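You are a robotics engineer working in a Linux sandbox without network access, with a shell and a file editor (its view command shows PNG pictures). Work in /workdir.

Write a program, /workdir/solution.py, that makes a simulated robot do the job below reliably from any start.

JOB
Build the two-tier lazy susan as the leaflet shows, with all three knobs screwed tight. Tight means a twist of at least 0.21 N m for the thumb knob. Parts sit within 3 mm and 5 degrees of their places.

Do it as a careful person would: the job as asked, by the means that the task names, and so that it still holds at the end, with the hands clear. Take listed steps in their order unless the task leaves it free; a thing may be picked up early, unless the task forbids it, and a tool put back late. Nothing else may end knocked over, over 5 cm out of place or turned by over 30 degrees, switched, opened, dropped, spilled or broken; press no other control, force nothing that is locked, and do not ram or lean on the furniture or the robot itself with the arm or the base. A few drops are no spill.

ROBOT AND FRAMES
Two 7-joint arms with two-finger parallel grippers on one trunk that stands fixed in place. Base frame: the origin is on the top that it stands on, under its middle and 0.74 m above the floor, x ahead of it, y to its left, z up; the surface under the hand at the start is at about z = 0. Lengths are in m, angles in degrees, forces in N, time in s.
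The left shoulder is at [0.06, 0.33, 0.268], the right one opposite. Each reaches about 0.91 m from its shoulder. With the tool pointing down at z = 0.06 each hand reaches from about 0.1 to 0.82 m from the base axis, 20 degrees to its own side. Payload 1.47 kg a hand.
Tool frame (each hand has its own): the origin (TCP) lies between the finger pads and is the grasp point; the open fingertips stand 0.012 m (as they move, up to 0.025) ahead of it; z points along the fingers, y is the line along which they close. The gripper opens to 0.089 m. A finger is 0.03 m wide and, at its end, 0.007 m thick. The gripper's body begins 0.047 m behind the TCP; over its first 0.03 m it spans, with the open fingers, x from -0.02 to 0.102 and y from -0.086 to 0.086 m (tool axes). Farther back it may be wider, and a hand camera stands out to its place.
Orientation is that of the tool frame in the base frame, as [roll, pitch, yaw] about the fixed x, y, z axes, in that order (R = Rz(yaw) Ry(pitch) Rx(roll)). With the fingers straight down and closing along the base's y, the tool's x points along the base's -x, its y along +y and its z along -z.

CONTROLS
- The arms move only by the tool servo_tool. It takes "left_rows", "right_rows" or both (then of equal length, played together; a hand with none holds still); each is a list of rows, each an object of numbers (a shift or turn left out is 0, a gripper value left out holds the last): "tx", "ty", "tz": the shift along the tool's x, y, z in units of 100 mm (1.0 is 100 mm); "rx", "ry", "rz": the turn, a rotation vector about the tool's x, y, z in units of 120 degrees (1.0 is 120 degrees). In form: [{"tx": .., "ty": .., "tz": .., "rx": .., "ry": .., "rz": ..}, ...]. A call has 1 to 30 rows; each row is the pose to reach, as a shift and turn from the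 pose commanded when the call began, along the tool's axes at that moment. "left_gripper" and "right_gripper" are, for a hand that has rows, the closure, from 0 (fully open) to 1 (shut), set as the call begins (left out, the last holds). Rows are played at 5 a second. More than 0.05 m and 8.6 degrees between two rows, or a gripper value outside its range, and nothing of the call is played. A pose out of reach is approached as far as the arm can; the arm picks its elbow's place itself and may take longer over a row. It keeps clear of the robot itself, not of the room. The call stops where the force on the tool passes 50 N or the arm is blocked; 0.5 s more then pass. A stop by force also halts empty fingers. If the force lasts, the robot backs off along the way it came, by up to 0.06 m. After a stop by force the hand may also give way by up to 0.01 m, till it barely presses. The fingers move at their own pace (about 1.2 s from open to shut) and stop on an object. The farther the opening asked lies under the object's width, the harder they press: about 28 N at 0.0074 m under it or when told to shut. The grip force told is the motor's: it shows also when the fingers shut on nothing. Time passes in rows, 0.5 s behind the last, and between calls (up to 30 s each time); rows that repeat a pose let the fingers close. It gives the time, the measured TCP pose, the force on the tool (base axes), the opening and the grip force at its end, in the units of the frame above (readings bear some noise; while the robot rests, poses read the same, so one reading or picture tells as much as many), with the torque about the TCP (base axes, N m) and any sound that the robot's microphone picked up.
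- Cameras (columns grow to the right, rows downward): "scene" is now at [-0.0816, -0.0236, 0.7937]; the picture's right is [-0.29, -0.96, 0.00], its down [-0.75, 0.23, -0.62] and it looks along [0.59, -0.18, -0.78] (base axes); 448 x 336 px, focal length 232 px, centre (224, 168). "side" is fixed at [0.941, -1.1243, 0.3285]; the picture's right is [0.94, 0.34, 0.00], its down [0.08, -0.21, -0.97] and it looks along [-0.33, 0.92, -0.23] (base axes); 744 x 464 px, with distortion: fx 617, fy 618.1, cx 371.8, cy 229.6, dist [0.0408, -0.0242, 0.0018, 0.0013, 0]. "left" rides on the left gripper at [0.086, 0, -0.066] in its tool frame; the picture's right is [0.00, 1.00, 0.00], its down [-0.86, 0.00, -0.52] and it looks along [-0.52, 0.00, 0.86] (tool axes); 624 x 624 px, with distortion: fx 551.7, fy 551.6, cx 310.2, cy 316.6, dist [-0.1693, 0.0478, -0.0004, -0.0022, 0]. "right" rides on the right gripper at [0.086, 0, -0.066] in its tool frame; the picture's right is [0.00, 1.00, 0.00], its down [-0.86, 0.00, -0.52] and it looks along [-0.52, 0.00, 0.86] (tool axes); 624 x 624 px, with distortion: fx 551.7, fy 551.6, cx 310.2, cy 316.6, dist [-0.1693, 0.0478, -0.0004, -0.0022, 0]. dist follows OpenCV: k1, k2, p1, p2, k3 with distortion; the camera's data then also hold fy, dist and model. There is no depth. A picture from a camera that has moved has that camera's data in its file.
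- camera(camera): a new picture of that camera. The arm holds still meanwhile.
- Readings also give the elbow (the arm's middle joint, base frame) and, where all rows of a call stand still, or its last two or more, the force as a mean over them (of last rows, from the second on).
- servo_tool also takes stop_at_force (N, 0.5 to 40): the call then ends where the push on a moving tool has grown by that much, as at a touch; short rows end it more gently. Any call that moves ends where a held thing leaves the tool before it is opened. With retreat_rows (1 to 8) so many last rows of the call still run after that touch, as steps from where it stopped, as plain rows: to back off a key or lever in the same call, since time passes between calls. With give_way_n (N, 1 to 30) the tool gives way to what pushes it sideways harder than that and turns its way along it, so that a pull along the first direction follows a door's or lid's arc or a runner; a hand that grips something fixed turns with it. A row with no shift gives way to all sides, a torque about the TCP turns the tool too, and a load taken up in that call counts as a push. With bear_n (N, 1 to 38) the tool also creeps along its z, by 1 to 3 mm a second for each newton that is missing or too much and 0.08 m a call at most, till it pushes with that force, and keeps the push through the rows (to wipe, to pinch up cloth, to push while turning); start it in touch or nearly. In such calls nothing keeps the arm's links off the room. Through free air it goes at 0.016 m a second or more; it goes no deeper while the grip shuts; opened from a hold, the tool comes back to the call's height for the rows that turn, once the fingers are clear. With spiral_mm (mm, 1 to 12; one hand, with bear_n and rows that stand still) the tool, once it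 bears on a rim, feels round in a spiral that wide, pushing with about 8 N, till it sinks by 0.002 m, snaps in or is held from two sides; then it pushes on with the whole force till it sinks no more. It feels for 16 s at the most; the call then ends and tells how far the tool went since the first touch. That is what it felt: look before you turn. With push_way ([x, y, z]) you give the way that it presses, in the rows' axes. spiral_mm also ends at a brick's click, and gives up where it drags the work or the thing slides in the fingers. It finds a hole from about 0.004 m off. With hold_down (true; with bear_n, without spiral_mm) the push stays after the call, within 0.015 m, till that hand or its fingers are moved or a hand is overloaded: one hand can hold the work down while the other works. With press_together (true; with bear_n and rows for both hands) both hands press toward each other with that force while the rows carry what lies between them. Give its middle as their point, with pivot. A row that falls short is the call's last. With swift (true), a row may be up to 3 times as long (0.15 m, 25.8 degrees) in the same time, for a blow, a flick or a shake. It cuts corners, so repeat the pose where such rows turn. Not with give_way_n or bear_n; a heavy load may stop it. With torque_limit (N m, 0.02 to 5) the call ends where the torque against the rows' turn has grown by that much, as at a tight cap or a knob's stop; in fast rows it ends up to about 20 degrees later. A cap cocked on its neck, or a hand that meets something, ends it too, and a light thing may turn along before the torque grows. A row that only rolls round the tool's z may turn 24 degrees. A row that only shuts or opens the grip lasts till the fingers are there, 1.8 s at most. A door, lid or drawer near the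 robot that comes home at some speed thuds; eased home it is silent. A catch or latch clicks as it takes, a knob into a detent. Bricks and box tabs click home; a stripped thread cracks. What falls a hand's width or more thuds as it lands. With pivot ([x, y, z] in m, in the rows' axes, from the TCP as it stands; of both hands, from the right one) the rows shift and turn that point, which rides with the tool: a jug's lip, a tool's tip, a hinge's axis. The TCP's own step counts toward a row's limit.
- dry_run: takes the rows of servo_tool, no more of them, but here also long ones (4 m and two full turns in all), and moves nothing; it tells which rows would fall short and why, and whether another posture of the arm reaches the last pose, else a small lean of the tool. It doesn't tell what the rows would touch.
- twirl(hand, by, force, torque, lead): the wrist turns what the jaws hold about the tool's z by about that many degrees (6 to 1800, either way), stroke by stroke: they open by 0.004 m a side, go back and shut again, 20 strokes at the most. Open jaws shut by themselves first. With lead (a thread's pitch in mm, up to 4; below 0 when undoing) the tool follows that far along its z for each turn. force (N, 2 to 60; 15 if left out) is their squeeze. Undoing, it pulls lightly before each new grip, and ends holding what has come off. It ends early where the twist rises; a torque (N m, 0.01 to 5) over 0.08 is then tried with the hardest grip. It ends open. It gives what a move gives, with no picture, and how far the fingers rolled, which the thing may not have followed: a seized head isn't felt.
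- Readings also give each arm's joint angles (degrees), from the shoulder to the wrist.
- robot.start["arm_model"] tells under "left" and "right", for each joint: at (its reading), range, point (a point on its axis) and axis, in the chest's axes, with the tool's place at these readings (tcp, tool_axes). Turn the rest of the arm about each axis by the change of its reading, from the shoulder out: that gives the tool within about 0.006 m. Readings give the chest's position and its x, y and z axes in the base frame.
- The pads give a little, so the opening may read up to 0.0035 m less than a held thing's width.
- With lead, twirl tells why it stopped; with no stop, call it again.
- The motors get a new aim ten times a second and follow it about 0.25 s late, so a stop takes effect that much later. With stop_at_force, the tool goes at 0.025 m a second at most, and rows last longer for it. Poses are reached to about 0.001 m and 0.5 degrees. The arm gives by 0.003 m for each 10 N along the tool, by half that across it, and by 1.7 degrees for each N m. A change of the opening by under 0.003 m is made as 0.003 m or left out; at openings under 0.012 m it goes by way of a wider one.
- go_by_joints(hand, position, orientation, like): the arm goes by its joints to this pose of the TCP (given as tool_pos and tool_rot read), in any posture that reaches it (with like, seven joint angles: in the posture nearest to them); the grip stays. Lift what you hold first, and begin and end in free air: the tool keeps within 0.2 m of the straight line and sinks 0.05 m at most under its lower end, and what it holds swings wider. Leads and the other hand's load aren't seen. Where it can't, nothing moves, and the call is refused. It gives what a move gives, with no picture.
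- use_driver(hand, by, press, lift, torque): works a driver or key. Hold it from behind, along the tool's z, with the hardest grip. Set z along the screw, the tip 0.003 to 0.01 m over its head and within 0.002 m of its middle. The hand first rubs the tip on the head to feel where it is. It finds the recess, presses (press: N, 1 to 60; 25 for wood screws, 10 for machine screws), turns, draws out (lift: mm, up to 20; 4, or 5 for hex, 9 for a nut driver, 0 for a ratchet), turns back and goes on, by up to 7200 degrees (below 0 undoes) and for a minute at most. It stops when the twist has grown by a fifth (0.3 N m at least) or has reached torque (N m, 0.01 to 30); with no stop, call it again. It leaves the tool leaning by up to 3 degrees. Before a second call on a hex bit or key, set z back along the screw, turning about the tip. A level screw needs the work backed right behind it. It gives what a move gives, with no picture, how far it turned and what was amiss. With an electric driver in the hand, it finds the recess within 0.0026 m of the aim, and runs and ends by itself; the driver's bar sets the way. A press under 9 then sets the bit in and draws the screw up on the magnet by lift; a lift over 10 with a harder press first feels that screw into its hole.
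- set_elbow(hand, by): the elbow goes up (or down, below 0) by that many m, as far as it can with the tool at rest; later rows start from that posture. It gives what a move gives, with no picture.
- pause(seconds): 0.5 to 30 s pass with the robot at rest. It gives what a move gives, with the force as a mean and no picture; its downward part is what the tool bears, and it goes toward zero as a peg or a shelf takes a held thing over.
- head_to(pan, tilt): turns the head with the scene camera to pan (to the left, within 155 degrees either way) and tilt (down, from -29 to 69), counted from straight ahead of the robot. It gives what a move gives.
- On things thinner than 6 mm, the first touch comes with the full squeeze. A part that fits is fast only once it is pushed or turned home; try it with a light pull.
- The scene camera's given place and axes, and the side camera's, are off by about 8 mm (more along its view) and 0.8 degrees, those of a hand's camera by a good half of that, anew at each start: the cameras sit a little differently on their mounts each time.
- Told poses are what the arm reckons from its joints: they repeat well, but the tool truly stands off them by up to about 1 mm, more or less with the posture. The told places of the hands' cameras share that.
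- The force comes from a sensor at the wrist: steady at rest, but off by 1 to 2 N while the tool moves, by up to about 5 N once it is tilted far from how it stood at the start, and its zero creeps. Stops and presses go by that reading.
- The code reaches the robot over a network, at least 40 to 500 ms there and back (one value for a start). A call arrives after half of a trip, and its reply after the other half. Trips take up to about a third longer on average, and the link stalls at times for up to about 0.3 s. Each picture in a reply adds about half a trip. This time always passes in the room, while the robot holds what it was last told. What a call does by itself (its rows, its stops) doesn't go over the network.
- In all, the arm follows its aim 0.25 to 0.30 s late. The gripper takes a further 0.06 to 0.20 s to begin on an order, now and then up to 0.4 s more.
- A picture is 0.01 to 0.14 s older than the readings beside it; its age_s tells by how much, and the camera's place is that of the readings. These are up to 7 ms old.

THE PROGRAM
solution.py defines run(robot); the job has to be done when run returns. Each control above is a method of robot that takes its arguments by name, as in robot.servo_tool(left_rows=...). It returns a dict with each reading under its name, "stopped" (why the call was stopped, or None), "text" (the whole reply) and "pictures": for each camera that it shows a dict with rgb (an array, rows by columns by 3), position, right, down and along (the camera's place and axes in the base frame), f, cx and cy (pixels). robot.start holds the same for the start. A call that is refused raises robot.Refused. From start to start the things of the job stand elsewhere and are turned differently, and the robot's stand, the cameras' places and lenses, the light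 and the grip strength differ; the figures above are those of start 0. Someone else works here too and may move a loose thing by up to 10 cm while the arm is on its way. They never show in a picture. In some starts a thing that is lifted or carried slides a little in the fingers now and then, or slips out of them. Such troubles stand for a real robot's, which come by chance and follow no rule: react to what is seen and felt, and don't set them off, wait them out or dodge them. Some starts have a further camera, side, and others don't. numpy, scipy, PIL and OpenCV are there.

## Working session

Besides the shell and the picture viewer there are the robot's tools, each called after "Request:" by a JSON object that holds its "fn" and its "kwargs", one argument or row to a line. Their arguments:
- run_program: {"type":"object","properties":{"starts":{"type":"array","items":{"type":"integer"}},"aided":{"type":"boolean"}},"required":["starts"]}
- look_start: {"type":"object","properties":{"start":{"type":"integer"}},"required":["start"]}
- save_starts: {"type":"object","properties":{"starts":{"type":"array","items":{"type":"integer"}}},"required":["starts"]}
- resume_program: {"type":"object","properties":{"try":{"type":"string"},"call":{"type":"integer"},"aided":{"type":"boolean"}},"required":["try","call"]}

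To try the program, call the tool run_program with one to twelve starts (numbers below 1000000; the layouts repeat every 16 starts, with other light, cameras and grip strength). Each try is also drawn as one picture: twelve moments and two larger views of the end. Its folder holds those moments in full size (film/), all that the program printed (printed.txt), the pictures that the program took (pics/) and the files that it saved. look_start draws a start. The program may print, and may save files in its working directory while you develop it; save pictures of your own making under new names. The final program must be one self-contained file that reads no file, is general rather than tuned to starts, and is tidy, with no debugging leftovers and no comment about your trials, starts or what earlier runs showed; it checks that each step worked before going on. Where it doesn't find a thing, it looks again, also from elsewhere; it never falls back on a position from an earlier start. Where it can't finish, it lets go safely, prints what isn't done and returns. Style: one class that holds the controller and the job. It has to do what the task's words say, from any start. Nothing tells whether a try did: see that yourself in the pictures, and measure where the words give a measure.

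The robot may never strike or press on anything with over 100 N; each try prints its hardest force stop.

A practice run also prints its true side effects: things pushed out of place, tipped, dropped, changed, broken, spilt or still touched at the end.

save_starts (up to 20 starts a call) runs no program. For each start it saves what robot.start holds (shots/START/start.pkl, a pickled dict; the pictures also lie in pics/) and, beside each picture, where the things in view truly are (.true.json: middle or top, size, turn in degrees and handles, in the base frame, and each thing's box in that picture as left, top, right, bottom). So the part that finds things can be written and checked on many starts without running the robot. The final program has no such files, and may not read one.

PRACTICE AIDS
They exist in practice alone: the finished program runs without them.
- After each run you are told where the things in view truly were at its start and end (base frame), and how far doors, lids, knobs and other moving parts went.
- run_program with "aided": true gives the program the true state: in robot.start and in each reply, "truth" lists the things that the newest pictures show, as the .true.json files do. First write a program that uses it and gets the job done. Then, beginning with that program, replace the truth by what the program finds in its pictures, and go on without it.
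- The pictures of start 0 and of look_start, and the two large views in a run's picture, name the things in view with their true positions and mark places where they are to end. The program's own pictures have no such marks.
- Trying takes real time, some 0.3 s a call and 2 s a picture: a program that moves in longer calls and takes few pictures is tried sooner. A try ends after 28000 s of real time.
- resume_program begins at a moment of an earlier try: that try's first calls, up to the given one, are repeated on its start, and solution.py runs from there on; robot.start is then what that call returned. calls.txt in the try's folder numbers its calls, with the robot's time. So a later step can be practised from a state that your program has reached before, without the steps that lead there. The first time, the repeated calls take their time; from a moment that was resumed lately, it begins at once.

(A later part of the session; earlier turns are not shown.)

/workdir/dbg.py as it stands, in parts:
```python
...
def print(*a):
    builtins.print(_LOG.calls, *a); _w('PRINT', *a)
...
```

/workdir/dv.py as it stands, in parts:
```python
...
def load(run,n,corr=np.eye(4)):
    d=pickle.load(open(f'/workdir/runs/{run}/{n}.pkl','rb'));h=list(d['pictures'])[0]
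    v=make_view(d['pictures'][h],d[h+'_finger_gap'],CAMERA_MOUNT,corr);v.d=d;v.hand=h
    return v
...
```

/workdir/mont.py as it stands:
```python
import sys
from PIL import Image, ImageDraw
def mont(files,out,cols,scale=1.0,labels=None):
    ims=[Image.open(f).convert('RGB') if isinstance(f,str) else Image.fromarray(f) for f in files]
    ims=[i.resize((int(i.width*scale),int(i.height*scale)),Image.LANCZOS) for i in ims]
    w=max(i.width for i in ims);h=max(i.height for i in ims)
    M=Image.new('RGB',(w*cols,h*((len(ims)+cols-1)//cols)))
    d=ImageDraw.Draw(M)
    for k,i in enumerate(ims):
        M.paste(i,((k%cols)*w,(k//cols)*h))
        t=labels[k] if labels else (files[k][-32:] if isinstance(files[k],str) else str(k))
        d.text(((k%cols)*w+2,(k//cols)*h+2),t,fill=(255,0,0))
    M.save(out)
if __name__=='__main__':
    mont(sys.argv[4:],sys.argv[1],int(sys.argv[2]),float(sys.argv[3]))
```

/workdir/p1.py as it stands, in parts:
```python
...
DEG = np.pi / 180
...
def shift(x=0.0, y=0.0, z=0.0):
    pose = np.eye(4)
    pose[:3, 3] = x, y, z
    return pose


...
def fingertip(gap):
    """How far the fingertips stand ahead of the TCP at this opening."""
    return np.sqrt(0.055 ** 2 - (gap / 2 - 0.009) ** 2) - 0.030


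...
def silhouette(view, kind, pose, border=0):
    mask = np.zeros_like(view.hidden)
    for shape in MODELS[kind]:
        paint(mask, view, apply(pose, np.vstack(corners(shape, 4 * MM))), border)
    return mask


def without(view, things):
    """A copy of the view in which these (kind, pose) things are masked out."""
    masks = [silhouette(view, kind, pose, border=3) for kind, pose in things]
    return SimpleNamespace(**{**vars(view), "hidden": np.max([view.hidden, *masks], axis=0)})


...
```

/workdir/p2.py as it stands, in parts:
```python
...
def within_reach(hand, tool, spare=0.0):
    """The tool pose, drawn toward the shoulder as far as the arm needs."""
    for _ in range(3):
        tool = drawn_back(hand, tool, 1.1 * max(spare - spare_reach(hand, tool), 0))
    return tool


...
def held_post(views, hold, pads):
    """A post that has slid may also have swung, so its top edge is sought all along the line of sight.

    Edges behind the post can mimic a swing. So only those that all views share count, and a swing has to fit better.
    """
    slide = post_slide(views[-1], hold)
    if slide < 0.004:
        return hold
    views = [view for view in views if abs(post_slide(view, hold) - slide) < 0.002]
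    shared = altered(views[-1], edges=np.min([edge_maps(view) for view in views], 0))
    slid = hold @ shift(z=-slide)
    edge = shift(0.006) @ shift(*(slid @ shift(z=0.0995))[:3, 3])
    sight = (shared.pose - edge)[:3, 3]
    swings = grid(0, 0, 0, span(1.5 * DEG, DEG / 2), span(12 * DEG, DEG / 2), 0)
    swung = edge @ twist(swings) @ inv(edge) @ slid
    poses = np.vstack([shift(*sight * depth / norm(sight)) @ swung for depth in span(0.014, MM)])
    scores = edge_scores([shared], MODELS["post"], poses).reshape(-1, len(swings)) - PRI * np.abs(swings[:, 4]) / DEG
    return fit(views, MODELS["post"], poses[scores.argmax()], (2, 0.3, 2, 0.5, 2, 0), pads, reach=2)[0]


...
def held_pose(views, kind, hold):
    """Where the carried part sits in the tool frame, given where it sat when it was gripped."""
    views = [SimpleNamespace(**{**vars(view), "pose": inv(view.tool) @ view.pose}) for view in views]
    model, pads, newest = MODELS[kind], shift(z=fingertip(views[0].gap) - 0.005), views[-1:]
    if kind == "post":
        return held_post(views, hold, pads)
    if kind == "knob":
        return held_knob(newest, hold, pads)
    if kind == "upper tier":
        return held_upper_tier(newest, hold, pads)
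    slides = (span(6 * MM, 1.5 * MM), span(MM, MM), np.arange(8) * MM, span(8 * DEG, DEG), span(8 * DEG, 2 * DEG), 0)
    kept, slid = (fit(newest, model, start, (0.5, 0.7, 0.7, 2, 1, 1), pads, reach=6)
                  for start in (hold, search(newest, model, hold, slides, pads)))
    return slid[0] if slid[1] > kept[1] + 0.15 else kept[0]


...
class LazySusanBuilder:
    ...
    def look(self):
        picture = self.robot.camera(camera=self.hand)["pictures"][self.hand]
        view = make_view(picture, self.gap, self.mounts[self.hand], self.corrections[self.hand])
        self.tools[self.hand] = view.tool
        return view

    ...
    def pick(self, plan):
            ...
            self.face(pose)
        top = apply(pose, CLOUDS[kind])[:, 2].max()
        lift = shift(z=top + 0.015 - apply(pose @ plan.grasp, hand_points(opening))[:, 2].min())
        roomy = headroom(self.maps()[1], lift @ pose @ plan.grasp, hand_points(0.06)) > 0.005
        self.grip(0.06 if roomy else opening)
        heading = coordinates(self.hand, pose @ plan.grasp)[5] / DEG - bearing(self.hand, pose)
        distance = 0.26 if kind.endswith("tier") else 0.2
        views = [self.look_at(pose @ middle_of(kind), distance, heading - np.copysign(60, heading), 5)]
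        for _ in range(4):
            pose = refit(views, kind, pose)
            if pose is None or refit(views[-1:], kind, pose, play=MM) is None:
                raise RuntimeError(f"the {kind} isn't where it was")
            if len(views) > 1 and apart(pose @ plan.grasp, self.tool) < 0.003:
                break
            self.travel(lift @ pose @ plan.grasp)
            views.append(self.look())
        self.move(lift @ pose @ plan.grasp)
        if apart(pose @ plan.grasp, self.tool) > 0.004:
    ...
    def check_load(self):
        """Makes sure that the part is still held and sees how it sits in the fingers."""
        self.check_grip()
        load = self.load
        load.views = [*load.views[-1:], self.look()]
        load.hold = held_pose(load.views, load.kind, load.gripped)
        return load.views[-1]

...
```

```bash
cd /workdir && python3 - <<'E'
s=open('p1.py').read()
s=s.replace('''def without(view, things):
    """A copy of the view in which these (kind, pose) things are masked out."""
    masks = [silhouette(view, kind, pose, border=3) for kind, pose in things]
    return SimpleNamespace(**{**vars(view), "hidden": np.max([view.hidden, *masks], axis=0)})
''','''def altered(view, **changes):
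    return SimpleNamespace(**{**vars(view), **changes})


def without(view, things):
    """A copy of the view in which these (kind, pose) things are masked out."""
    masks = [silhouette(view, kind, pose, border=3) for kind, pose in things]
    return altered(view, hidden=np.max([view.hidden, *masks], axis=0))
''')
open('p1.py','w').write(s)
s=open('p2.py').read()
s=s.replace('''    views = [SimpleNamespace(**{**vars(view), "pose": inv(view.tool) @ view.pose}) for view in views]''','''    views = [altered(view, pose=inv(view.tool) @ view.pose) for view in views]''')
open('p2.py','w').write(s)
E
sed -n 1,14p dv.py; cat > u24.py <<'E'
import sys,pickle
exec(open('p1.py').read()+open('p2.py').read())
C=pickle.load(open('slides/all.pkl','rb'))
def lean(h): return np.degrees(np.arcsin(h[0,2]))
def err(h,true): return (h[0,3]-true[0,3])*1e3,(h[2,3]-true[2,3])*1e3,lean(h)-lean(true)
from multiprocessing import Pool
def job(i):
    name,vs,g,true=C[i]
    out=[]
    sets={'a':[0],'b':[1],'ab':[0,1]}
    if len(vs)>2: sets.update(c=[2],bc=[1,2],ac=[0,2],abc=[0,1,2])
    for k,idx in sets.items():
        v=[vs[j] for j in idx]
        h=held_post(v,g,shift(z=fingertip(v[0].gap)-.005))
        out.append((name,k,err(h,true),abs(lean(true))>3))
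    return out
for PRI in (0.003,0.004,0.005,0.006):
    with Pool(2) as p: R=sum(p.map(job,range(len(C))),[])
    bad=lambda e:abs(e[0])>2.5 or abs(e[1])>4.5 or abs(e[2])>3.2
    print('PRI',PRI)
    for n in (1,2,3):
        res=[r for r in R if len(r[1])==n]
        real=[r for r in res if r[0][0]=='0']; pure=[r for r in res if r[0][0]!='0' and not r[3]]; sw=[r for r in res if r[3]]
        print(n,' '.join('%s %d/%d'%(m,sum(bad(r[2]) for r in X),len(X)) for m,X in (('real',real),('pure',pure),('swung',sw))))
        for r in res:
            if bad(r[2]) and n>1: print('   ',r[0],r[1],np.round(r[2],1))
E
time python3 u24.py
```

```text
from p1 import *
import pickle,time
from mont import mont
np.set_printoptions(precision=2,suppress=True,linewidth=200)
def load(run,n,corr=np.eye(4)):
    d=pickle.load(open(f'/workdir/runs/{run}/{n}.pkl','rb'));h=list(d['pictures'])[0]
    v=make_view(d['pictures'][h],d[h+'_finger_gap'],CAMERA_MOUNT,corr);v.d=d;v.hand=h
    return v
def draw(v,items,scale=1,crop=None):
    im=v.rgb.copy()
    cs,_=cv2.findContours(1-v.hidden,cv2.RETR_LIST,cv2.CHAIN_APPROX_NONE);cv2.drawContours(im,cs,-1,(0,90,255),1)
    im=cv2.resize(im,None,fx=scale,fy=scale,interpolation=cv2.INTER_CUBIC)
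    al=[]
    for m,T in items:
PRI 0.003
1 real 8/17 pure 2/30 swung 4/30
2 real 2/16 pure 2/30 swung 3/30
    038_start29 ab [ 6.8  1.4 -4.7]
    040_start5 ab [-1.   5.8 -4.3]
    135/1 ab [ 1.3 -5.2  3. ]
    135/1 bc [ 1.3 -5.2  2.9]
    135/7 bc [ 2.  -6.   2.7]
    135/7 ac [ 1.9 -5.8  2.6]
    124 ab [ 2.5  1.1 -1.8]
3 real 0/5 pure 1/10 swung 2/10
    135/1 abc [ 1.3 -5.1  2.9]
    135/7 abc [ 1.9 -5.8  2.6]
    124 abc [ 2.7  0.7 -1.7]
PRI 0.004
1 real 5/17 pure 2/30 swung 4/30
2 real 1/16 pure 2/30 swung 2/30
    040_start5 ab [-1.   5.8 -4.3]
    135/1 ab [ 1.3 -5.2  3. ]
    135/1 bc [ 1.3 -5.2  2.9]
    135/7 bc [ 2.  -6.   2.7]
    124 ab [ 2.5  1.1 -1.8]
3 real 0/5 pure 1/10 swung 1/10
    135/1 abc [ 1.3 -5.1  2.9]
    124 abc [ 2.7  0.7 -1.7]
PRI 0.005
1 real 3/17 pure 1/30 swung 4/30
2 real 1/16 pure 2/30 swung 2/30
    040_start5 ab [-1.   5.8 -4.3]
    135/1 ab [ 1.3 -5.2  3. ]
    135/1 bc [ 1.3 -5.2  2.9]
    135/7 bc [ 2.  -6.   2.7]
    124 ab [ 5.6  3.4 -4.6]
3 real 0/5 pure 1/10 swung 1/10
    135/1 abc [ 1.3 -5.1  2.9]
    124 abc [ 2.7  0.7 -1.7]
PRI 0.006
1 real 2/17 pure 1/30 swung 4/30
2 real 0/16 pure 2/30 swung 2/30
    135/1 bc [ 1.3 -5.2  2.9]
    135/4 ac [-2.5  0.3  0.4]
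    135/7 bc [ 2.  -6.   2.7]
    124 ab [ 5.6  3.4 -4.6]
3 real 0/5 pure 0/10 swung 1/10
    124 abc [ 2.7  0.7 -1.7]
real	0m31.607s
user	0m57.560s
sys	0m1.137s
```

```bash
cd /workdir && python3 - <<'E'
s=open('p2.py').read()
s=s.replace("- PRI * np.abs(swings[:, 4]) / DEG","- 0.005 * np.abs(swings[:, 4]) / DEG")
s=s.replace("load.views = [*load.views[-1:], self.look()]","load.views = [*load.views[-2:], self.look()]")
s=s.replace("""            for _ in range(3):
                target = self.sight_seat""","""            for _ in range(4):
                target = self.sight_seat""")
open('p2.py','w').write(s)
E
cat p1.py p2.py > solution.py; awk 'length>120{print FILENAME": "FNR": "length}' solution.py; python3 -c "import solution"; python3 -m pyflakes solution.py 2>/dev/null; diff solution_037.py solution.py | head -220; rm -rf __pycache__
```

```text
106a107
> POST_SHAFT = solid(6, 0, 98, sides=4)
107a109
> UPTURNED_FOOT = [solid(6, 86, 98, sides=4)._replace(footless=True)]
115c117
<     "post": [solid(6, 0, 98, sides=4), *POST_TOP],
---
>     "post": [POST_SHAFT, *POST_TOP],
302a305,308
> def altered(view, **changes):
>     return SimpleNamespace(**{**vars(view), **changes})
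> 
> 
306c312
<     return SimpleNamespace(**{**vars(view), "hidden": np.max([view.hidden, *masks], axis=0)})
---
>     return altered(view, hidden=np.max([view.hidden, *masks], axis=0))
515c521
< def post_heads(view, region):
---
> def post_heads(view, region, top):
517c523
<     parts = [POST_TOP, [solid(6, 40, 98, sides=4)._replace(footless=True), *POST_TOP]]
---
>     parts = [top, [POST_SHAFT._replace(z0=0.04, footless=True), *top]]
531c537
< def fallen_posts(views, region):
---
> def fallen_posts(views, region, top=POST_TOP):
533c539
<     model = MODELS["post"]
---
>     model = [POST_SHAFT, *top]
535c541
<     heads = [(rating, head, view) for view in views for rating, head in post_heads(view, region)]
---
>     heads = [(rating, head, view) for view in views for rating, head in post_heads(view, region, top)]
544c550
<                   key=lambda pose: edge_score(views, model, pose) + edge_score(views, POST_TOP, pose))
---
>                   key=lambda pose: edge_score(views, model, pose) + edge_score(views, top, pose))
547c553
< def post_evidence(views, pose):
---
> def post_evidence(views, pose, top):
552c558
<             scores.append(min(edge_score([view], model, pose) for model in (MODELS["post"], POST_TOP)))
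---
>             scores.append(min(edge_score([view], model, pose) for model in ([POST_SHAFT, *top], top)))
556c562
< def find_posts(views, candidates, least):
---
> def find_posts(views, candidates, least, top=POST_TOP):
561,562c567,568
<         pose, quality = fit(views, MODELS["post"], start, (2, 2, 3, 1.5, 1.5, 8), start @ middle, reach=3)
<         match = min(quality, 1.2 * post_evidence(views, pose))
---
>         pose, quality = fit(views, [POST_SHAFT, *top], start, (2, 2, 3, 1.5, 1.5, 8), start @ middle, reach=3)
>         match = min(quality, 1.2 * post_evidence(views, pose, top))
567a574,581
> def tucked_posts(views, tier):
>     """Posts that lie with their studs hidden under the lower tier; they are found by their feet."""
>     views = [without(view, [("lower tier", tier)]) for view in views]
>     candidates = fallen_posts(views, (*tier[:2, 3], 0.13, 0.13), UPTURNED_FOOT)
>     posts = [pose @ shift(z=0.098) @ turn("x", 180) for pose in find_posts(views, candidates, 0.55, UPTURNED_FOOT)]
>     return [pose for pose in posts if apart(pose @ POST_HEAD, tier) < 0.11 and (pose @ POST_HEAD)[2, 3] < 0.035]
> 
> 
832a847
> TRIAL_PULLS = {"post": (0.016, 1.2), "knob": (0.006, 0.7)}
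856c871,872
<     return found if edge_score(views, POST_END if kind == "post" else model, found) > least else None
---
>     telling = POST_END if kind == "post" and tilt_of(found) < 60 else model
>     return found if edge_score(views, telling, found) > least else None
870c886,889
<     """A post that has slid may also have swung, so its top edge is sought all along the line of sight."""
---
>     """A post that has slid may also have swung, so its top edge is sought all along the line of sight.
> 
>     Edges behind the post can mimic a swing. So only those that all views share count, and a swing has to fit better.
>     """
874a894
>     shared = altered(views[-1], edges=np.min([edge_maps(view) for view in views], 0))
877,878c897,899
<     sight = (views[-1].pose - edge)[:3, 3]
<     swung = edge @ twist(grid(0, 0, 0, span(1.5 * DEG, DEG / 2), span(12 * DEG, DEG / 2), 0)) @ inv(edge) @ slid
---
>     sight = (shared.pose - edge)[:3, 3]
>     swings = grid(0, 0, 0, span(1.5 * DEG, DEG / 2), span(12 * DEG, DEG / 2), 0)
>     swung = edge @ twist(swings) @ inv(edge) @ slid
880,881c901,902
<     start = poses[edge_scores(views, MODELS["post"], poses).argmax()]
<     return fit(views, MODELS["post"], start, (2, 0.3, 2, 0.5, 2, 0), pads, reach=2)[0]
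---
>     scores = edge_scores([shared], MODELS["post"], poses).reshape(-1, len(swings)) - 0.005 * np.abs(swings[:, 4]) / DEG
>     return fit(views, MODELS["post"], poses[scores.argmax()], (2, 0.3, 2, 0.5, 2, 0), pads, reach=2)[0]
908c929
<     views = [SimpleNamespace(**{**vars(view), "pose": inv(view.tool) @ view.pose}) for view in views]
---
>     views = [altered(view, pose=inv(view.tool) @ view.pose) for view in views]
1094c1115
<         x, pitch, offset = [(0.54, 24, 0), (0.6, 12, 0.05), (0.5, 26, 0.025)][self.surveys % 3]
---
>         x, pitch, offset = [(0.55, 25, 0), (0.61, 13, 0.05), (0.52, 31, 0.025)][self.surveys % 3]
1201,1202c1222,1223
<     def find_loose_posts(self, views):
<         """As many posts as are lacking, clear ones before faint ones. The base's centre pin is none."""
---
>     def post_sightings(self, views):
>         """Yields lists of posts, clear ones before faint ones. The base's centre pin is none."""
1203a1225,1233
>         yield find_posts(views, standing, 0.44)
>         fallen = list(fallen_posts(views, WORK_AREA))
>         yield find_posts(views, fallen, 0.53)
>         yield tucked_posts(views, self.axis @ SEATS["lower tier"][0])
>         yield find_posts(views, standing, 0.36)
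>         yield find_posts(views, fallen, 0.46)
> 
>     def find_loose_posts(self, views):
>         """As many posts as are lacking, if the views show them."""
1205,1209c1235,1239
<         for candidates, least in ((standing, 0.44), (fallen_posts(views, WORK_AREA), 0.53),
<                                   (standing, 0.36), (fallen_posts(views, WORK_AREA), 0.46)):
<             if len(posts) < self.lacking("post"):
<                 posts += [pose for pose in self.off_seats("post", find_posts(views, candidates, least))
<                           if all(apart(pose, other) > 0.01 for other in posts)]
---
>         for sighted in self.post_sightings(views):
>             posts += [pose for pose in self.off_seats("post", sighted)
>                       if all(apart(pose, other) > 0.01 for other in posts)]
>             if len(posts) >= self.lacking("post"):
>                 break
1245c1275
<         return tilt_of(pose) < 3 and self.rise(kind, pose) < 0.0035 + THREAD_TRAVEL * (kind == "knob")
---
>         return tilt_of(pose) < 3 and self.rise(kind, pose) < (0.0035 if kind in DISCS else 0.0095)
1277d1306
<         least, doubt = (0.38, 0.005) if kind == "knob" else (0.48, 0.0024)
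1279,1280c1308,1309
<             pose = refit(views, kind, self.axis @ seat, 0.009, least=least)
<             if pose is not None and self.is_seated(kind, pose) and apart(pose, self.axis @ seat) < doubt:
---
>             pose = refit(views, kind, self.axis @ seat, 0.009, least=0.38 if kind == "knob" else 0.48)
>             if pose is not None and self.is_seated(kind, pose) and apart(pose, self.axis @ seat) < 0.005:
1434c1463
<         if kind == "knob" and self.rides(kind, pose) and self.is_fast(force):
---
>         if kind in TRIAL_PULLS and self.rides(kind, pose) and self.is_fast(force):
1436c1465
<             raise RuntimeError("the knob is fast on its stud")
---
>             raise RuntimeError(f"the {kind} is fast on the carousel")
1458c1487
<         load.views = [*load.views[-1:], self.look()]
---
>         load.views = [*load.views[-2:], self.look()]
1467,1470c1496,1499
<         """Tries the load with a light pull, and takes the pull back if its stud holds it."""
<         start = self.tool
<         self.move(shift(z=0.006) @ start)
<         fast = norm((self.steady_force() - unloaded) / (1.6, 1.6, 0.7)) > 1
---
>         """Tries the load with a light pull, and takes the pull back if the carousel holds on to it."""
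>         start, (height, weight) = self.tool, TRIAL_PULLS[self.load.kind]
>         self.move(shift(z=height) @ start)
>         fast = norm((self.steady_force() - unloaded) / (1.6, 1.6, weight)) > 1
1500c1529
<             for _ in range(3):
---
>             for _ in range(4):
1757c1786
<         for tried in range(8):
---
>         for tried in range(12):
```

```bash
cd /workdir && cp solution.py solution_041.py && cp p1.py p1_041.py && cp p2.py p2_041.py && df -h /workdir | tail -1
```

```text
/dev/vda        252G  5.8G   76G   8% /
```

Request:
{"fn": "run_program", "kwargs": {
  "starts": [147,148,149,150,151,152,153,154,155,156,157,158]
}}

```text
start 147: the program ran to its end; ended at 1230 s after 526 calls; force stops 0; side effects: none; picture: runs/041_start147/film.png
truly, at the start (base frame, m): lazy susan base middle [0.478, -0.058, 0.021], turned -89.0 degrees; ball ring middle [0.61, 0.175, 0.014], turned 90.0 degrees; lower tier middle [0.501, -0.387, 0.021], turned 156.0 degrees; square post middle [0.664, -0.216, 0.066], turned 86.0 degrees; square post middle [0.664, -0.281, 0.066], turned 86.0 degrees; square post middle [0.66, -0.346, 0.066], turned 86.0 degrees; upper tier middle [0.482, 0.303, 0.017], turned 55.0 degrees; thumb knob middle [0.64, 0.295, 0.024], turned -90.0 degrees; thumb knob middle [0.662, 0.393, 0.024], turned 149.0 degrees; thumb knob middle [0.627, 0.009, 0.015], turned 112.0 degrees; lazy susan leaflet middle [0.22, -0.074, 0.133], turned 93.0 degrees; lower tier board middle [0.551, -0.319, 0.011], turned 86.0 degrees; upper tier board middle [0.525, 0.26, 0.005], turned 90.0 degrees
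truly, at the end (base frame, m): lazy susan base middle [0.478, -0.058, 0.021], turned -89.0 degrees; ball ring middle [0.478, -0.058, 0.017], turned 45.0 degrees; lower tier middle [0.478, -0.058, 0.034], turned -167.0 degrees; square post middle [0.415, -0.038, 0.083], turned 160.0 degrees; square post middle [0.493, -0.122, 0.083], turned 100.0 degrees; square post middle [0.526, -0.013, 0.083], turned 131.0 degrees; upper tier middle [0.479, -0.059, 0.134], turned -47.0 degrees; thumb knob middle [0.493, -0.122, 0.145], turned -158.0 degrees; thumb knob middle [0.415, -0.038, 0.145], turned 81.0 degrees; thumb knob middle [0.526, -0.013, 0.145], turned 30.0 degrees; lower tier board middle [0.551, -0.319, 0.011], turned 86.0 degrees; small yellow t-shirt middle [0.302, 0.561, 0.032], its own corners (two of the hem, then the upper outer ends) [[0.381, 0.565, 0.001], [0.309, 0.557, 0.001], [0.253, 0.659, 0.001], [0.357, 0.484, 0.001]], the middle of its top edge [0.218, 0.584, 0.005], 21% lying open; upper tier board middle [0.525, 0.26, 0.005], turned 90.0 degrees
The lazy susan is built.

start 148: the program ran to its end; ended at 1350 s after 594 calls; force stops 0; side effects: none; picture: runs/041_start148/film.png
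truly, at the start (base frame, m): lazy susan base middle [0.552, -0.053, 0.021], turned -68.0 degrees; ball ring middle [0.624, 0.19, 0.014], turned 94.0 degrees; lower tier middle [0.517, -0.391, 0.021], turned -169.0 degrees; square post middle [0.624, -0.22, 0.066], turned 97.0 degrees; square post middle [0.636, -0.284, 0.066], turned 97.0 degrees; square post middle [0.643, -0.349, 0.066], turned 97.0 degrees; upper tier middle [0.487, 0.309, 0.017], turned 59.0 degrees; thumb knob middle [0.645, 0.312, 0.024], turned -86.0 degrees; thumb knob middle [0.636, 0.376, 0.024], turned -86.0 degrees; thumb knob middle [0.621, 0.083, 0.015], turned 171.0 degrees; upper tier board middle [0.533, 0.269, 0.005], turned 94.0 degrees; lazy susan leaflet middle [0.225, -0.054, 0.133], turned 94.0 degrees
truly, at the end (base frame, m): lazy susan base middle [0.552, -0.053, 0.021], turned -68.0 degrees; ball ring middle [0.552, -0.052, 0.017], turned 23.0 degrees; lower tier middle [0.552, -0.053, 0.034], turned -74.0 degrees; square post middle [0.537, -0.117, 0.083], turned 74.0 degrees; square post middle [0.616, -0.035, 0.083], turned 104.0 degrees; square post middle [0.504, -0.008, 0.083], turned 134.0 degrees; upper tier middle [0.552, -0.053, 0.134], turned 47.0 degrees; thumb knob middle [0.537, -0.117, 0.145], turned -152.0 degrees; thumb knob middle [0.616, -0.035, 0.145], turned -135.0 degrees; thumb knob middle [0.504, -0.008, 0.145], turned 56.0 degrees; lower tier board middle [0.532, -0.341, 0.011], turned 97.0 degrees; small yellow t-shirt middle [0.302, 0.561, 0.032], its own corners (two of the hem, then the upper outer ends) [[0.381, 0.565, 0.001], [0.309, 0.557, 0.001], [0.253, 0.659, 0.001], [0.357, 0.484, 0.001]], the middle of its top edge [0.218, 0.584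, 0.005], 21% lying open; upper tier board middle [0.533, 0.269, 0.005], turned 94.0 degrees
Setback: a move was cut short: stopped in row 6 (left hand): the held thing left the tool; the commanded pose is now the measured one
The lazy susan is built.

start 149: the program ran to its end; ended at 1348 s after 533 calls; force stops 0; side effects: none; picture: runs/041_start149/film.png
truly, at the start (base frame, m): lazy susan base middle [0.624, -0.041, 0.021], turned -81.0 degrees; ball ring middle [0.647, 0.14, 0.014], turned 93.0 degrees; lower tier middle [0.545, -0.404, 0.021], turned -157.0 degrees; square post middle [0.694, -0.216, 0.066], turned 92.0 degrees; square post middle [0.701, -0.28, 0.066], turned 92.0 degrees; square post middle [0.703, -0.345, 0.066], turned 92.0 degrees; upper tier middle [0.512, 0.26, 0.017], turned 58.0 degrees; thumb knob middle [0.689, 0.275, 0.024], turned 166.0 degrees; thumb knob middle [0.689, 0.335, 0.024], turned 120.0 degrees; thumb knob middle [0.477, 0.096, 0.024], turned -92.0 degrees; lazy susan leaflet middle [0.258, -0.118, 0.133], turned 90.0 degrees; lower tier board middle [0.593, -0.329, 0.011], turned 92.0 degrees; upper tier board middle [0.557, 0.22, 0.005], turned 93.0 degrees
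truly, at the end (base frame, m): lazy susan base middle [0.624, -0.041, 0.021], turned -81.0 degrees; ball ring middle [0.624, -0.042, 0.017], turned 78.0 degrees; lower tier middle [0.625, -0.041, 0.034], turned -123.0 degrees; square post middle [0.68, -0.077, 0.083], turned 146.0 degrees; square post middle [0.628, 0.025, 0.083], turned 85.0 degrees; square post middle [0.566, -0.072, 0.083], turned 115.0 degrees; upper tier middle [0.624, -0.042, 0.134], turned -3.0 degrees; thumb knob middle [0.68, -0.077, 0.145], turned 158.0 degrees; thumb knob middle [0.628, 0.024, 0.145], turned 67.0 degrees; thumb knob middle [0.566, -0.072, 0.145], turned -128.0 degrees; small yellow t-shirt middle [0.352, 0.511, 0.032], its own corners (two of the hem, then the upper outer ends) [[0.431, 0.515, 0.001], [0.359, 0.507, 0.001], [0.303, 0.609, 0.001], [0.407, 0.434, 0.001]], the middle of its top edge [0.268, 0.534, 0.005], 21% lying open; lower tier board middle [0.593, -0.329, 0.011], turned 92.0 degrees; upper tier board middle [0.557, 0.22, 0.005], turned 93.0 degrees
The lazy susan is built.

start 150: the program ran to its end; ended at 1228 s after 549 calls; force stops 0; side effects: none; picture: runs/041_start150/film.png
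truly, at the start (base frame, m): lazy susan base middle [0.567, 0.082, 0.021], turned -76.0 degrees; ball ring middle [0.624, 0.285, 0.014], turned 90.0 degrees; lower tier middle [0.516, -0.234, 0.021], turned 109.0 degrees; square post middle [0.667, -0.108, 0.066], turned 89.0 degrees; square post middle [0.67, -0.173, 0.066], turned 89.0 degrees; square post middle [0.668, -0.238, 0.066], turned 89.0 degrees; upper tier middle [0.495, 0.412, 0.017], turned 55.0 degrees; thumb knob middle [0.653, 0.405, 0.024], turned -90.0 degrees; thumb knob middle [0.679, 0.47, 0.024], turned 1.0 degrees; thumb knob middle [0.424, 0.246, 0.024], turned -172.0 degrees; upper tier board middle [0.538, 0.37, 0.005], turned 90.0 degrees; lazy susan leaflet middle [0.216, -0.003, 0.133], turned 72.0 degrees
truly, at the end (base frame, m): lazy susan base middle [0.566, 0.082, 0.021], turned -76.0 degrees; ball ring middle [0.567, 0.082, 0.017], turned 80.0 degrees; lower tier middle [0.566, 0.082, 0.034], turned -167.0 degrees; square post middle [0.614, 0.127, 0.083], turned 131.0 degrees; square post middle [0.503, 0.101, 0.083], turned 161.0 degrees; square post middle [0.582, 0.018, 0.083], turned 101.0 degrees; upper tier middle [0.568, 0.082, 0.134], turned 74.0 degrees; thumb knob middle [0.503, 0.101, 0.145], turned -142.0 degrees; thumb knob middle [0.582, 0.017, 0.145], turned -59.0 degrees; thumb knob middle [0.615, 0.127, 0.145], turned 134.0 degrees; upper tier board middle [0.538, 0.37, 0.005], turned 90.0 degrees; small yellow t-shirt middle [0.302, 0.661, 0.032], its own corners (two of the hem, then the upper outer ends) [[0.381, 0.665, 0.001], [0.309, 0.657, 0.001], [0.253, 0.759, 0.001], [0.357, 0.584, 0.001]], the middle of its top edge [0.218, 0.684, 0.005],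 21% lying open; lower tier board middle [0.559, -0.216, 0.011], turned 88.0 degrees
The lazy susan is built.

start 151: the program ran to its end; ended at 1531 s after 622 calls; force stops 0; side effects: none; picture: runs/041_start151/film.png
truly, at the start (base frame, m): lazy susan base middle [0.415, -0.045, 0.021], turned 101.0 degrees; ball ring middle [0.566, 0.172, 0.014], turned 89.0 degrees; lower tier middle [0.382, -0.356, 0.021], turned -93.0 degrees; square post middle [0.584, -0.203, 0.066], turned 91.0 degrees; square post middle [0.59, -0.268, 0.066], turned 91.0 degrees; square post middle [0.591, -0.333, 0.066], turned 91.0 degrees; upper tier middle [0.441, 0.303, 0.017], turned 54.0 degrees; thumb knob middle [0.599, 0.292, 0.024], turned -91.0 degrees; thumb knob middle [0.667, 0.363, 0.015], turned -107.0 degrees; thumb knob middle [0.537, 0.071, 0.015], turned -145.0 degrees; lazy susan leaflet middle [0.182, -0.003, 0.133], turned 96.0 degrees; upper tier board middle [0.483, 0.259, 0.005], turned 89.0 degrees
truly, at the end (base frame, m): lazy susan base middle [0.415, -0.045, 0.021], turned 101.0 degrees; ball ring middle [0.415, -0.044, 0.017], turned 73.0 degrees; lower tier middle [0.414, -0.045, 0.034], turned -50.0 degrees; square post middle [0.352, -0.023, 0.083], turned 158.0 degrees; square post middle [0.427, -0.11, 0.083], turned 98.0 degrees; square post middle [0.465, -0.003, 0.083], turned 128.0 degrees; upper tier middle [0.415, -0.047, 0.134], turned -49.0 degrees; thumb knob middle [0.427, -0.11, 0.145], turned -166.0 degrees; thumb knob middle [0.465, -0.003, 0.145], turned -168.0 degrees; thumb knob middle [0.353, -0.023, 0.145], turned 140.0 degrees; lower tier board middle [0.481, -0.315, 0.011], turned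 91.0 degrees; upper tier board middle [0.483, 0.259, 0.005], turned 89.0 degrees; small yellow t-shirt middle [0.252, 0.561, 0.032], its own corners (two of the hem, then the upper outer ends) [[0.331, 0.565, 0.001], [0.259, 0.557, 0.001], [0.203, 0.659, 0.001], [0.307, 0.484, 0.001]], the middle of its top edge [0.168, 0.584, 0.005], 21% lying open
The lazy susan is built.

start 152: the program ran to its end; ended at 1360 s after 624 calls; force stops 0; side effects: none; picture: runs/041_start152/film.png
truly, at the start (base frame, m): lazy susan base middle [0.434, 0.021, 0.021], turned 60.0 degrees; ball ring middle [0.56, 0.225, 0.014], turned 90.0 degrees; lower tier middle [0.338, -0.34, 0.021], turned -45.0 degrees; square post middle [0.576, -0.171, 0.066], turned 88.0 degrees; square post middle [0.579, -0.236, 0.066], turned 88.0 degrees; square post middle [0.577, -0.301, 0.066], turned 88.0 degrees; upper tier middle [0.432, 0.353, 0.017], turned 55.0 degrees; thumb knob middle [0.605, 0.317, 0.024], turned -149.0 degrees; thumb knob middle [0.613, 0.449, 0.024], turned -25.0 degrees; thumb knob middle [0.391, 0.188, 0.024], turned -10.0 degrees; upper tier board middle [0.475, 0.31, 0.005], turned 90.0 degrees; lower tier board middle [0.467, -0.277, 0.011], turned 88.0 degrees; lazy susan leaflet middle [0.205, 0.02, 0.133], turned 90.0 degrees
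truly, at the end (base frame, m): lazy susan base middle [0.434, 0.021, 0.021], turned 60.0 degrees; ball ring middle [0.434, 0.022, 0.017], turned 60.0 degrees; lower tier middle [0.433, 0.021, 0.034], turned 26.0 degrees; square post middle [0.499, 0.016, 0.083], turned 83.0 degrees; square post middle [0.405, 0.081, 0.084], turned 113.0 degrees; square post middle [0.397, -0.034, 0.083], turned 144.0 degrees; upper tier middle [0.433, 0.02, 0.134], turned 25.0 degrees; thumb knob middle [0.397, -0.035, 0.145], turned 145.0 degrees; thumb knob middle [0.499, 0.016, 0.145], turned -95.0 degrees; thumb knob middle [0.405, 0.08, 0.146], turned -49.0 degrees; upper tier board middle [0.475, 0.31, 0.005], turned 90.0 degrees; lower tier board middle [0.467, -0.277, 0.011], turned 88.0 degrees; small yellow t-shirt middle [0.252, 0.611, 0.032], its own corners (two of the hem, then the upper outer ends) [[0.331, 0.615, 0.001], [0.259, 0.607, 0.001], [0.203, 0.709, 0.001], [0.307, 0.534, 0.001]], the middle of its top edge [0.168, 0.634, 0.005], 21% lying open
Setback: the views of the base disagree
Setback: no loose upper tier was seen
The lazy susan is built.

start 153: the program ran to its end; ended at 1304 s after 576 calls; force stops 0; side effects: none; picture: runs/041_start153/film.png
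truly, at the start (base frame, m): lazy susan base middle [0.539, -0.042, 0.021], turned -75.0 degrees; ball ring middle [0.627, 0.193, 0.014], turned 101.0 degrees; lower tier middle [0.501, -0.367, 0.021], turned 119.0 degrees; square post middle [0.625, -0.215, 0.066], turned 99.0 degrees; square post middle [0.64, -0.278, 0.066], turned 99.0 degrees; square post middle [0.651, -0.342, 0.066], turned 99.0 degrees; upper tier middle [0.477, 0.294, 0.017], turned 66.0 degrees; thumb knob middle [0.633, 0.316, 0.024], turned -79.0 degrees; thumb knob middle [0.679, 0.38, 0.015], turned 66.0 degrees; thumb knob middle [0.519, 0.144, 0.024], turned -79.0 degrees; upper tier board middle [0.527, 0.26, 0.005], turned 101.0 degrees; lazy susan leaflet middle [0.21, -0.05, 0.133], turned 92.0 degrees; lower tier board middle [0.539, -0.341, 0.011], turned 99.0 degrees; small yellow t-shirt middle [0.302, 0.561, 0.032], its own corners (two of the hem, then the upper outer ends) [[0.381, 0.565, 0.001], [0.309, 0.557, 0.001], [0.253, 0.659, 0.001], [0.357, 0.484, 0.001]], the middle of its top edge [0.218, 0.584, 0.005], 21% lying open
truly, at the end (base frame, m): lazy susan base middle [0.539, -0.042, 0.021], turned -75.0 degrees; ball ring middle [0.539, -0.042, 0.017], turned 72.0 degrees; lower tier middle [0.539, -0.042, 0.034], turned 119.0 degrees; square post middle [0.54, 0.024, 0.084], turned 87.0 degrees; square post middle [0.596, -0.076, 0.083], turned 147.0 degrees; square post middle [0.481, -0.075, 0.083], turned 117.0 degrees; upper tier middle [0.539, -0.044, 0.134], turned -1.0 degrees; thumb knob middle [0.54, 0.024, 0.145], turned -129.0 degrees; thumb knob middle [0.481, -0.075, 0.145], turned 2.0 degrees; thumb knob middle [0.596, -0.076, 0.145], turned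 -112.0 degrees; lower tier board middle [0.539, -0.34, 0.011], turned 99.0 degrees; small yellow t-shirt middle [0.302, 0.561, 0.032], its own corners (two of the hem, then the upper outer ends) [[0.381, 0.565, 0.001], [0.309, 0.557, 0.001], [0.253, 0.659, 0.001], [0.357, 0.484, 0.001]], the middle of its top edge [0.218, 0.584, 0.005], 21% lying open; upper tier board middle [0.527, 0.26, 0.005], turned 101.0 degrees
The lazy susan is built.

start 154: the program ran to its end; ended at 1487 s after 616 calls; force stops 0; side effects: none; picture: runs/041_start154/film.png
truly, at the start (base frame, m): lazy susan base middle [0.497, -0.088, 0.021], turned 178.0 degrees; ball ring middle [0.61, 0.075, 0.014], turned 90.0 degrees; lower tier middle [0.42, -0.476, 0.021], turned 75.0 degrees; square post middle [0.649, -0.323, 0.066], turned 86.0 degrees; square post middle [0.65, -0.388, 0.066], turned 86.0 degrees; square post middle [0.646, -0.453, 0.066], turned 86.0 degrees; upper tier middle [0.415, 0.207, 0.017], turned -2.0 degrees; thumb knob middle [0.64, 0.195, 0.024], turned -90.0 degrees; thumb knob middle [0.635, 0.26, 0.024], turned -90.0 degrees; thumb knob middle [0.613, -0.077, 0.015], turned -38.0 degrees; upper tier board middle [0.525, 0.16, 0.005], turned 90.0 degrees; lazy susan leaflet middle [0.254, -0.132, 0.133], turned 91.0 degrees; lower tier board middle [0.537, -0.426, 0.011], turned 86.0 degrees
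truly, at the end (base frame, m): lazy susan base middle [0.497, -0.088, 0.021], turned 178.0 degrees; ball ring middle [0.498, -0.089, 0.017], turned 90.0 degrees; lower tier middle [0.497, -0.088, 0.034], turned -175.0 degrees; square post middle [0.504, -0.153, 0.083], turned 93.0 degrees; square post middle [0.551, -0.05, 0.083], turned 123.0 degrees; square post middle [0.438, -0.061, 0.083], turned 153.0 degrees; upper tier middle [0.498, -0.088, 0.134], turned 66.0 degrees; thumb knob middle [0.438, -0.061, 0.145], turned -135.0 degrees; thumb knob middle [0.504, -0.154, 0.145], turned -157.0 degrees; thumb knob middle [0.551, -0.05, 0.145], turned 25.0 degrees; lower tier board middle [0.537, -0.426, 0.011], turned 86.0 degrees; small yellow t-shirt middle [0.302, 0.461, 0.032], its own corners (two of the hem, then the upper outer ends) [[0.381, 0.465, 0.001], [0.309, 0.457, 0.001], [0.253, 0.559, 0.001], [0.357, 0.384, 0.001]], the middle of its top edge [0.218, 0.484, 0.005], 21% lying open
Setback: a move was cut short: stopped in row 8 (right hand): the held thing left the tool; the commanded pose is now the measured one
The lazy susan is built.

start 155: the program ran to its end; ended at 1234 s after 547 calls; force stops 0; side effects: none; picture: runs/041_start155/film.png
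truly, at the start (base frame, m): lazy susan base middle [0.565, -0.089, 0.021], turned 94.0 degrees; ball ring middle [0.653, 0.073, 0.014], turned 89.0 degrees; lower tier middle [0.59, -0.439, 0.021], turned 3.0 degrees; square post middle [0.712, -0.288, 0.066], turned 91.0 degrees; square post middle [0.718, -0.353, 0.066], turned 91.0 degrees; square post middle [0.719, -0.418, 0.066], turned 91.0 degrees; upper tier middle [0.472, 0.238, 0.017], turned -103.0 degrees; thumb knob middle [0.685, 0.193, 0.024], turned -91.0 degrees; thumb knob middle [0.633, 0.285, 0.024], turned -74.0 degrees; thumb knob middle [0.538, 0.047, 0.024], turned -91.0 degrees; upper tier board middle [0.569, 0.159, 0.005], turned 89.0 degrees; lazy susan leaflet middle [0.261, -0.198, 0.133], turned 101.0 degrees; small yellow t-shirt middle [0.352, 0.461, 0.032], its own corners (two of the hem, then the upper outer ends) [[0.431, 0.465, 0.001], [0.359, 0.457, 0.001], [0.303, 0.559, 0.001], [0.407, 0.384, 0.001]], the middle of its top edge [0.268, 0.484, 0.005], 21% lying open
truly, at the end (base frame, m): lazy susan base middle [0.565, -0.089, 0.021], turned 94.0 degrees; ball ring middle [0.566, -0.089, 0.017], turned 75.0 degrees; lower tier middle [0.565, -0.089, 0.034], turned 74.0 degrees; square post middle [0.581, -0.153, 0.083], turned 101.0 degrees; square post middle [0.612, -0.043, 0.083], turned 132.0 degrees; square post middle [0.501, -0.071, 0.083], turned 72.0 degrees; upper tier middle [0.565, -0.089, 0.134], turned -166.0 degrees; thumb knob middle [0.613, -0.043, 0.145], turned -126.0 degrees; thumb knob middle [0.581, -0.153, 0.145], turned -124.0 degrees; thumb knob middle [0.501, -0.071, 0.145], turned -139.0 degrees; lower tier board middle [0.608, -0.4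, 0.011], turned 91.0 degrees; small yellow t-shirt middle [0.352, 0.461, 0.032], its own corners (two of the hem, then the upper outer ends) [[0.431, 0.465, 0.001], [0.359, 0.457, 0.001], [0.303, 0.559, 0.001], [0.407, 0.384, 0.001]], the middle of its top edge [0.268, 0.484, 0.005], 21% lying open
The lazy susan is built.

start 156: the program ran to its end; ended at 1321 s after 596 calls; force stops 0; side effects: none; picture: runs/041_start156/film.png
truly, at the start (base frame, m): lazy susan base middle [0.469, 0.034, 0.021], turned 105.0 degrees; ball ring middle [0.606, 0.219, 0.014], turned 78.0 degrees; lower tier middle [0.437, -0.306, 0.021], turned -175.0 degrees; square post middle [0.589, -0.145, 0.066], turned 87.0 degrees; square post middle [0.591, -0.21, 0.066], turned 87.0 degrees; square post middle [0.588, -0.275, 0.066], turned 87.0 degrees; upper tier middle [0.418, 0.403, 0.017], turned -88.0 degrees; thumb knob middle [0.59, 0.345, 0.024], turned -90.0 degrees; thumb knob middle [0.559, 0.411, 0.024], turned -126.0 degrees; thumb knob middle [0.418, 0.176, 0.024], turned 125.0 degrees; lower tier board middle [0.479, -0.25, 0.011], turned 87.0 degrees; upper tier board middle [0.475, 0.31, 0.005], turned 90.0 degrees; lazy susan leaflet middle [0.188, 0.046, 0.133], turned 97.0 degrees
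truly, at the end (base frame, m): lazy susan base middle [0.469, 0.034, 0.021], turned 105.0 degrees; ball ring middle [0.468, 0.033, 0.017], turned 45.0 degrees; lower tier middle [0.468, 0.034, 0.034], turned 165.0 degrees; square post middle [0.451, -0.03, 0.083], turned 162.0 degrees; square post middle [0.532, 0.05, 0.083], turned 102.0 degrees; square post middle [0.422, 0.081, 0.084], turned 132.0 degrees; upper tier middle [0.469, 0.033, 0.134], turned 165.0 degrees; thumb knob middle [0.533, 0.05, 0.145], turned -137.0 degrees; thumb knob middle [0.451, -0.03, 0.145], turned 157.0 degrees; thumb knob middle [0.422, 0.081, 0.146], turned 61.0 degrees; upper tier board middle [0.475, 0.31, 0.005], turned 90.0 degrees; lower tier board middle [0.479, -0.25, 0.011], turned 87.0 degrees; small yellow t-shirt middle [0.252, 0.611, 0.032], its own corners (two of the hem, then the upper outer ends) [[0.331, 0.615, 0.001], [0.259, 0.607, 0.001], [0.203, 0.709, 0.001], [0.307, 0.534, 0.001]], the middle of its top edge [0.168, 0.634, 0.005], 21% lying open
Setback: the lower tier isn't where it was
The lazy susan is built.

start 157: the program ran to its end; ended at 1290 s after 601 calls; force stops 0; side effects: none; picture: runs/041_start157/film.png
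truly, at the start (base frame, m): lazy susan base middle [0.493, -0.019, 0.021], turned -60.0 degrees; ball ring middle [0.61, 0.175, 0.014], turned 90.0 degrees; lower tier middle [0.419, -0.388, 0.021], turned -62.0 degrees; square post middle [0.63, -0.21, 0.066], turned 90.0 degrees; square post middle [0.635, -0.275, 0.066], turned 90.0 degrees; square post middle [0.635, -0.34, 0.066], turned 90.0 degrees; upper tier middle [0.482, 0.303, 0.017], turned 55.0 degrees; thumb knob middle [0.662, 0.292, 0.024], turned -128.0 degrees; thumb knob middle [0.717, 0.391, 0.015], turned -167.0 degrees; thumb knob middle [0.495, 0.148, 0.024], turned -90.0 degrees; upper tier board middle [0.525, 0.26, 0.005], turned 90.0 degrees; lazy susan leaflet middle [0.223, -0.002, 0.133], turned 87.0 degrees
truly, at the end (base frame, m): lazy susan base middle [0.493, -0.019, 0.021], turned -60.0 degrees; ball ring middle [0.493, -0.019, 0.017], turned 75.0 degrees; lower tier middle [0.492, -0.019, 0.034], turned -4.0 degrees; square post middle [0.497, 0.046, 0.084], turned 84.0 degrees; square post middle [0.547, -0.057, 0.083], turned 144.0 degrees; square post middle [0.433, -0.049, 0.083], turned 113.0 degrees; upper tier middle [0.492, -0.02, 0.134], turned -4.0 degrees; thumb knob middle [0.433, -0.049, 0.145], turned 162.0 degrees; thumb knob middle [0.547, -0.057, 0.145], turned -148.0 degrees; thumb knob middle [0.497, 0.046, 0.146], turned 171.0 degrees; lower tier board middle [0.525, -0.32, 0.011], turned 90.0 degrees; small yellow t-shirt middle [0.302, 0.561, 0.032], its own corners (two of the hem, then the upper outer ends) [[0.381, 0.565, 0.001], [0.309, 0.557, 0.001], [0.253, 0.659, 0.001], [0.357, 0.484, 0.001]], the middle of its top edge [0.218, 0.584, 0.005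], 21% lying open; upper tier board middle [0.525, 0.26, 0.005], turned 90.0 degrees
truly, parts that move: small pizza box left front ear turns from 90 (shut) to 0 (open) degrees: -0 at the start, -0 to -0 on the way, -0 at the end
The lazy susan is built.

start 158: the program ran to its end; ended at 1332 s after 603 calls; force stops 0; side effects: none; picture: runs/041_start158/film.png
truly, at the start (base frame, m): lazy susan base middle [0.547, -0.056, 0.021], turned -97.0 degrees; ball ring middle [0.66, 0.175, 0.014], turned 90.0 degrees; lower tier middle [0.518, -0.391, 0.021], turned -138.0 degrees; square post middle [0.68, -0.21, 0.066], turned 90.0 degrees; square post middle [0.685, -0.275, 0.066], turned 90.0 degrees; square post middle [0.685, -0.34, 0.066], turned 90.0 degrees; upper tier middle [0.532, 0.303, 0.017], turned 55.0 degrees; thumb knob middle [0.69, 0.295, 0.024], turned -90.0 degrees; thumb knob middle [0.717, 0.358, 0.024], turned -169.0 degrees; thumb knob middle [0.545, 0.148, 0.024], turned -90.0 degrees; lazy susan leaflet middle [0.261, -0.065, 0.133], turned 91.0 degrees; upper tier board middle [0.575, 0.26, 0.005], turned 90.0 degrees
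truly, at the end (base frame, m): lazy susan base middle [0.547, -0.056, 0.021], turned -97.0 degrees; ball ring middle [0.547, -0.056, 0.017], turned 75.0 degrees; lower tier middle [0.547, -0.057, 0.034], turned -60.0 degrees; square post middle [0.49, -0.024, 0.083], turned 148.0 degrees; square post middle [0.548, -0.123, 0.083], turned 88.0 degrees; square post middle [0.604, -0.023, 0.083], turned 118.0 degrees; upper tier middle [0.548, -0.058, 0.134], turned 60.0 degrees; thumb knob middle [0.49, -0.024, 0.145], turned -137.0 degrees; thumb knob middle [0.604, -0.023, 0.145], turned 142.0 degrees; thumb knob middle [0.548, -0.123, 0.145], turned -118.0 degrees; small yellow t-shirt middle [0.352, 0.561, 0.032], its own corners (two of the hem, then the upper outer ends) [[0.431, 0.565, 0.001], [0.359, 0.557, 0.001], [0.303, 0.659, 0.001], [0.407, 0.484, 0.001]], the middle of its top edge [0.268, 0.584, 0.005], 21% lying open; lower tier board middle [0.575, -0.32, 0.011], turned 90.0 degrees; upper tier board middle [0.575, 0.26, 0.005], turned 90.0 degrees
Setback: the knob isn't where it was
The lazy susan is built.
```

```bash
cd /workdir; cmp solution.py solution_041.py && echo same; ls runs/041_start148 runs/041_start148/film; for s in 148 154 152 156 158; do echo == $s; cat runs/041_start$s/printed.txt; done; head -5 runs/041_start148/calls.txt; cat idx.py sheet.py
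```

```text
same
runs/041_start148:
calls.txt
film
film.png
pics
printed.txt
solution.py

runs/041_start148/film:
00_0s.png
01_43s.png
02_72s.png
03_130s.png
04_223s.png
05_338s.png
06_422s.png
07_592s.png
08_817s.png
09_1068s.png
10_1185s.png
11_1350s.png
== 148
Setback: a move was cut short: stopped in row 6 (left hand): the held thing left the tool; the commanded pose is now the measured one
The lazy susan is built.
== 154
Setback: a move was cut short: stopped in row 8 (right hand): the held thing left the tool; the commanded pose is now the measured one
The lazy susan is built.
== 152
Setback: the views of the base disagree
Setback: no loose upper tier was seen
The lazy susan is built.
== 156
Setback: the lower tier isn't where it was
The lazy susan is built.
== 158
Setback: the knob isn't where it was
The lazy susan is built.
1 4.7 s servo_tool
2 9.0 s go_by_joints
3 13.7 s servo_tool
4 17.8 s go_by_joints
5 20.2 s servo_tool
import json,glob,os,sys
run=sys.argv[1]
fs=sorted(f for f in glob.glob(f'/workdir/runs/{run}/pics/*.json') if '000_' not in f and 'true' not in f)
cams=[l.split() for l in open(f'/workdir/runs/{run}/calls.txt') if 'camera' in l]
out=[];prev=False
for f,c in list(zip(fs,cams))[36:]:
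    high=json.load(open(f))['position'][2]>.42
    if not (high and prev): out.append('%s/%s%s%s'%(c[0],os.path.basename(f)[:3],os.path.basename(f)[4],'^' if high else ''))
    prev=high
print(' '.join(out))
import sys,glob
from PIL import Image, ImageDraw
W=320; names=sys.argv[2:]; im=Image.new('RGB',(W*4,W*((len(names)+3)//4)))
for i,n in enumerate(names):
    run,n=n.split(':') if ':' in n else (sys.argv[1],n)
    f=glob.glob(f'/workdir/runs/{run}/pics/{n}_*.png')[0]
    p=Image.open(f).convert('RGB').resize((W,W)); ImageDraw.Draw(p).text((4,4),run[-3:]+' '+n,fill=(255,0,0)); im.paste(p,(W*(i%4),W*(i//4)))
im.save('/tmp/sheet.png')
```

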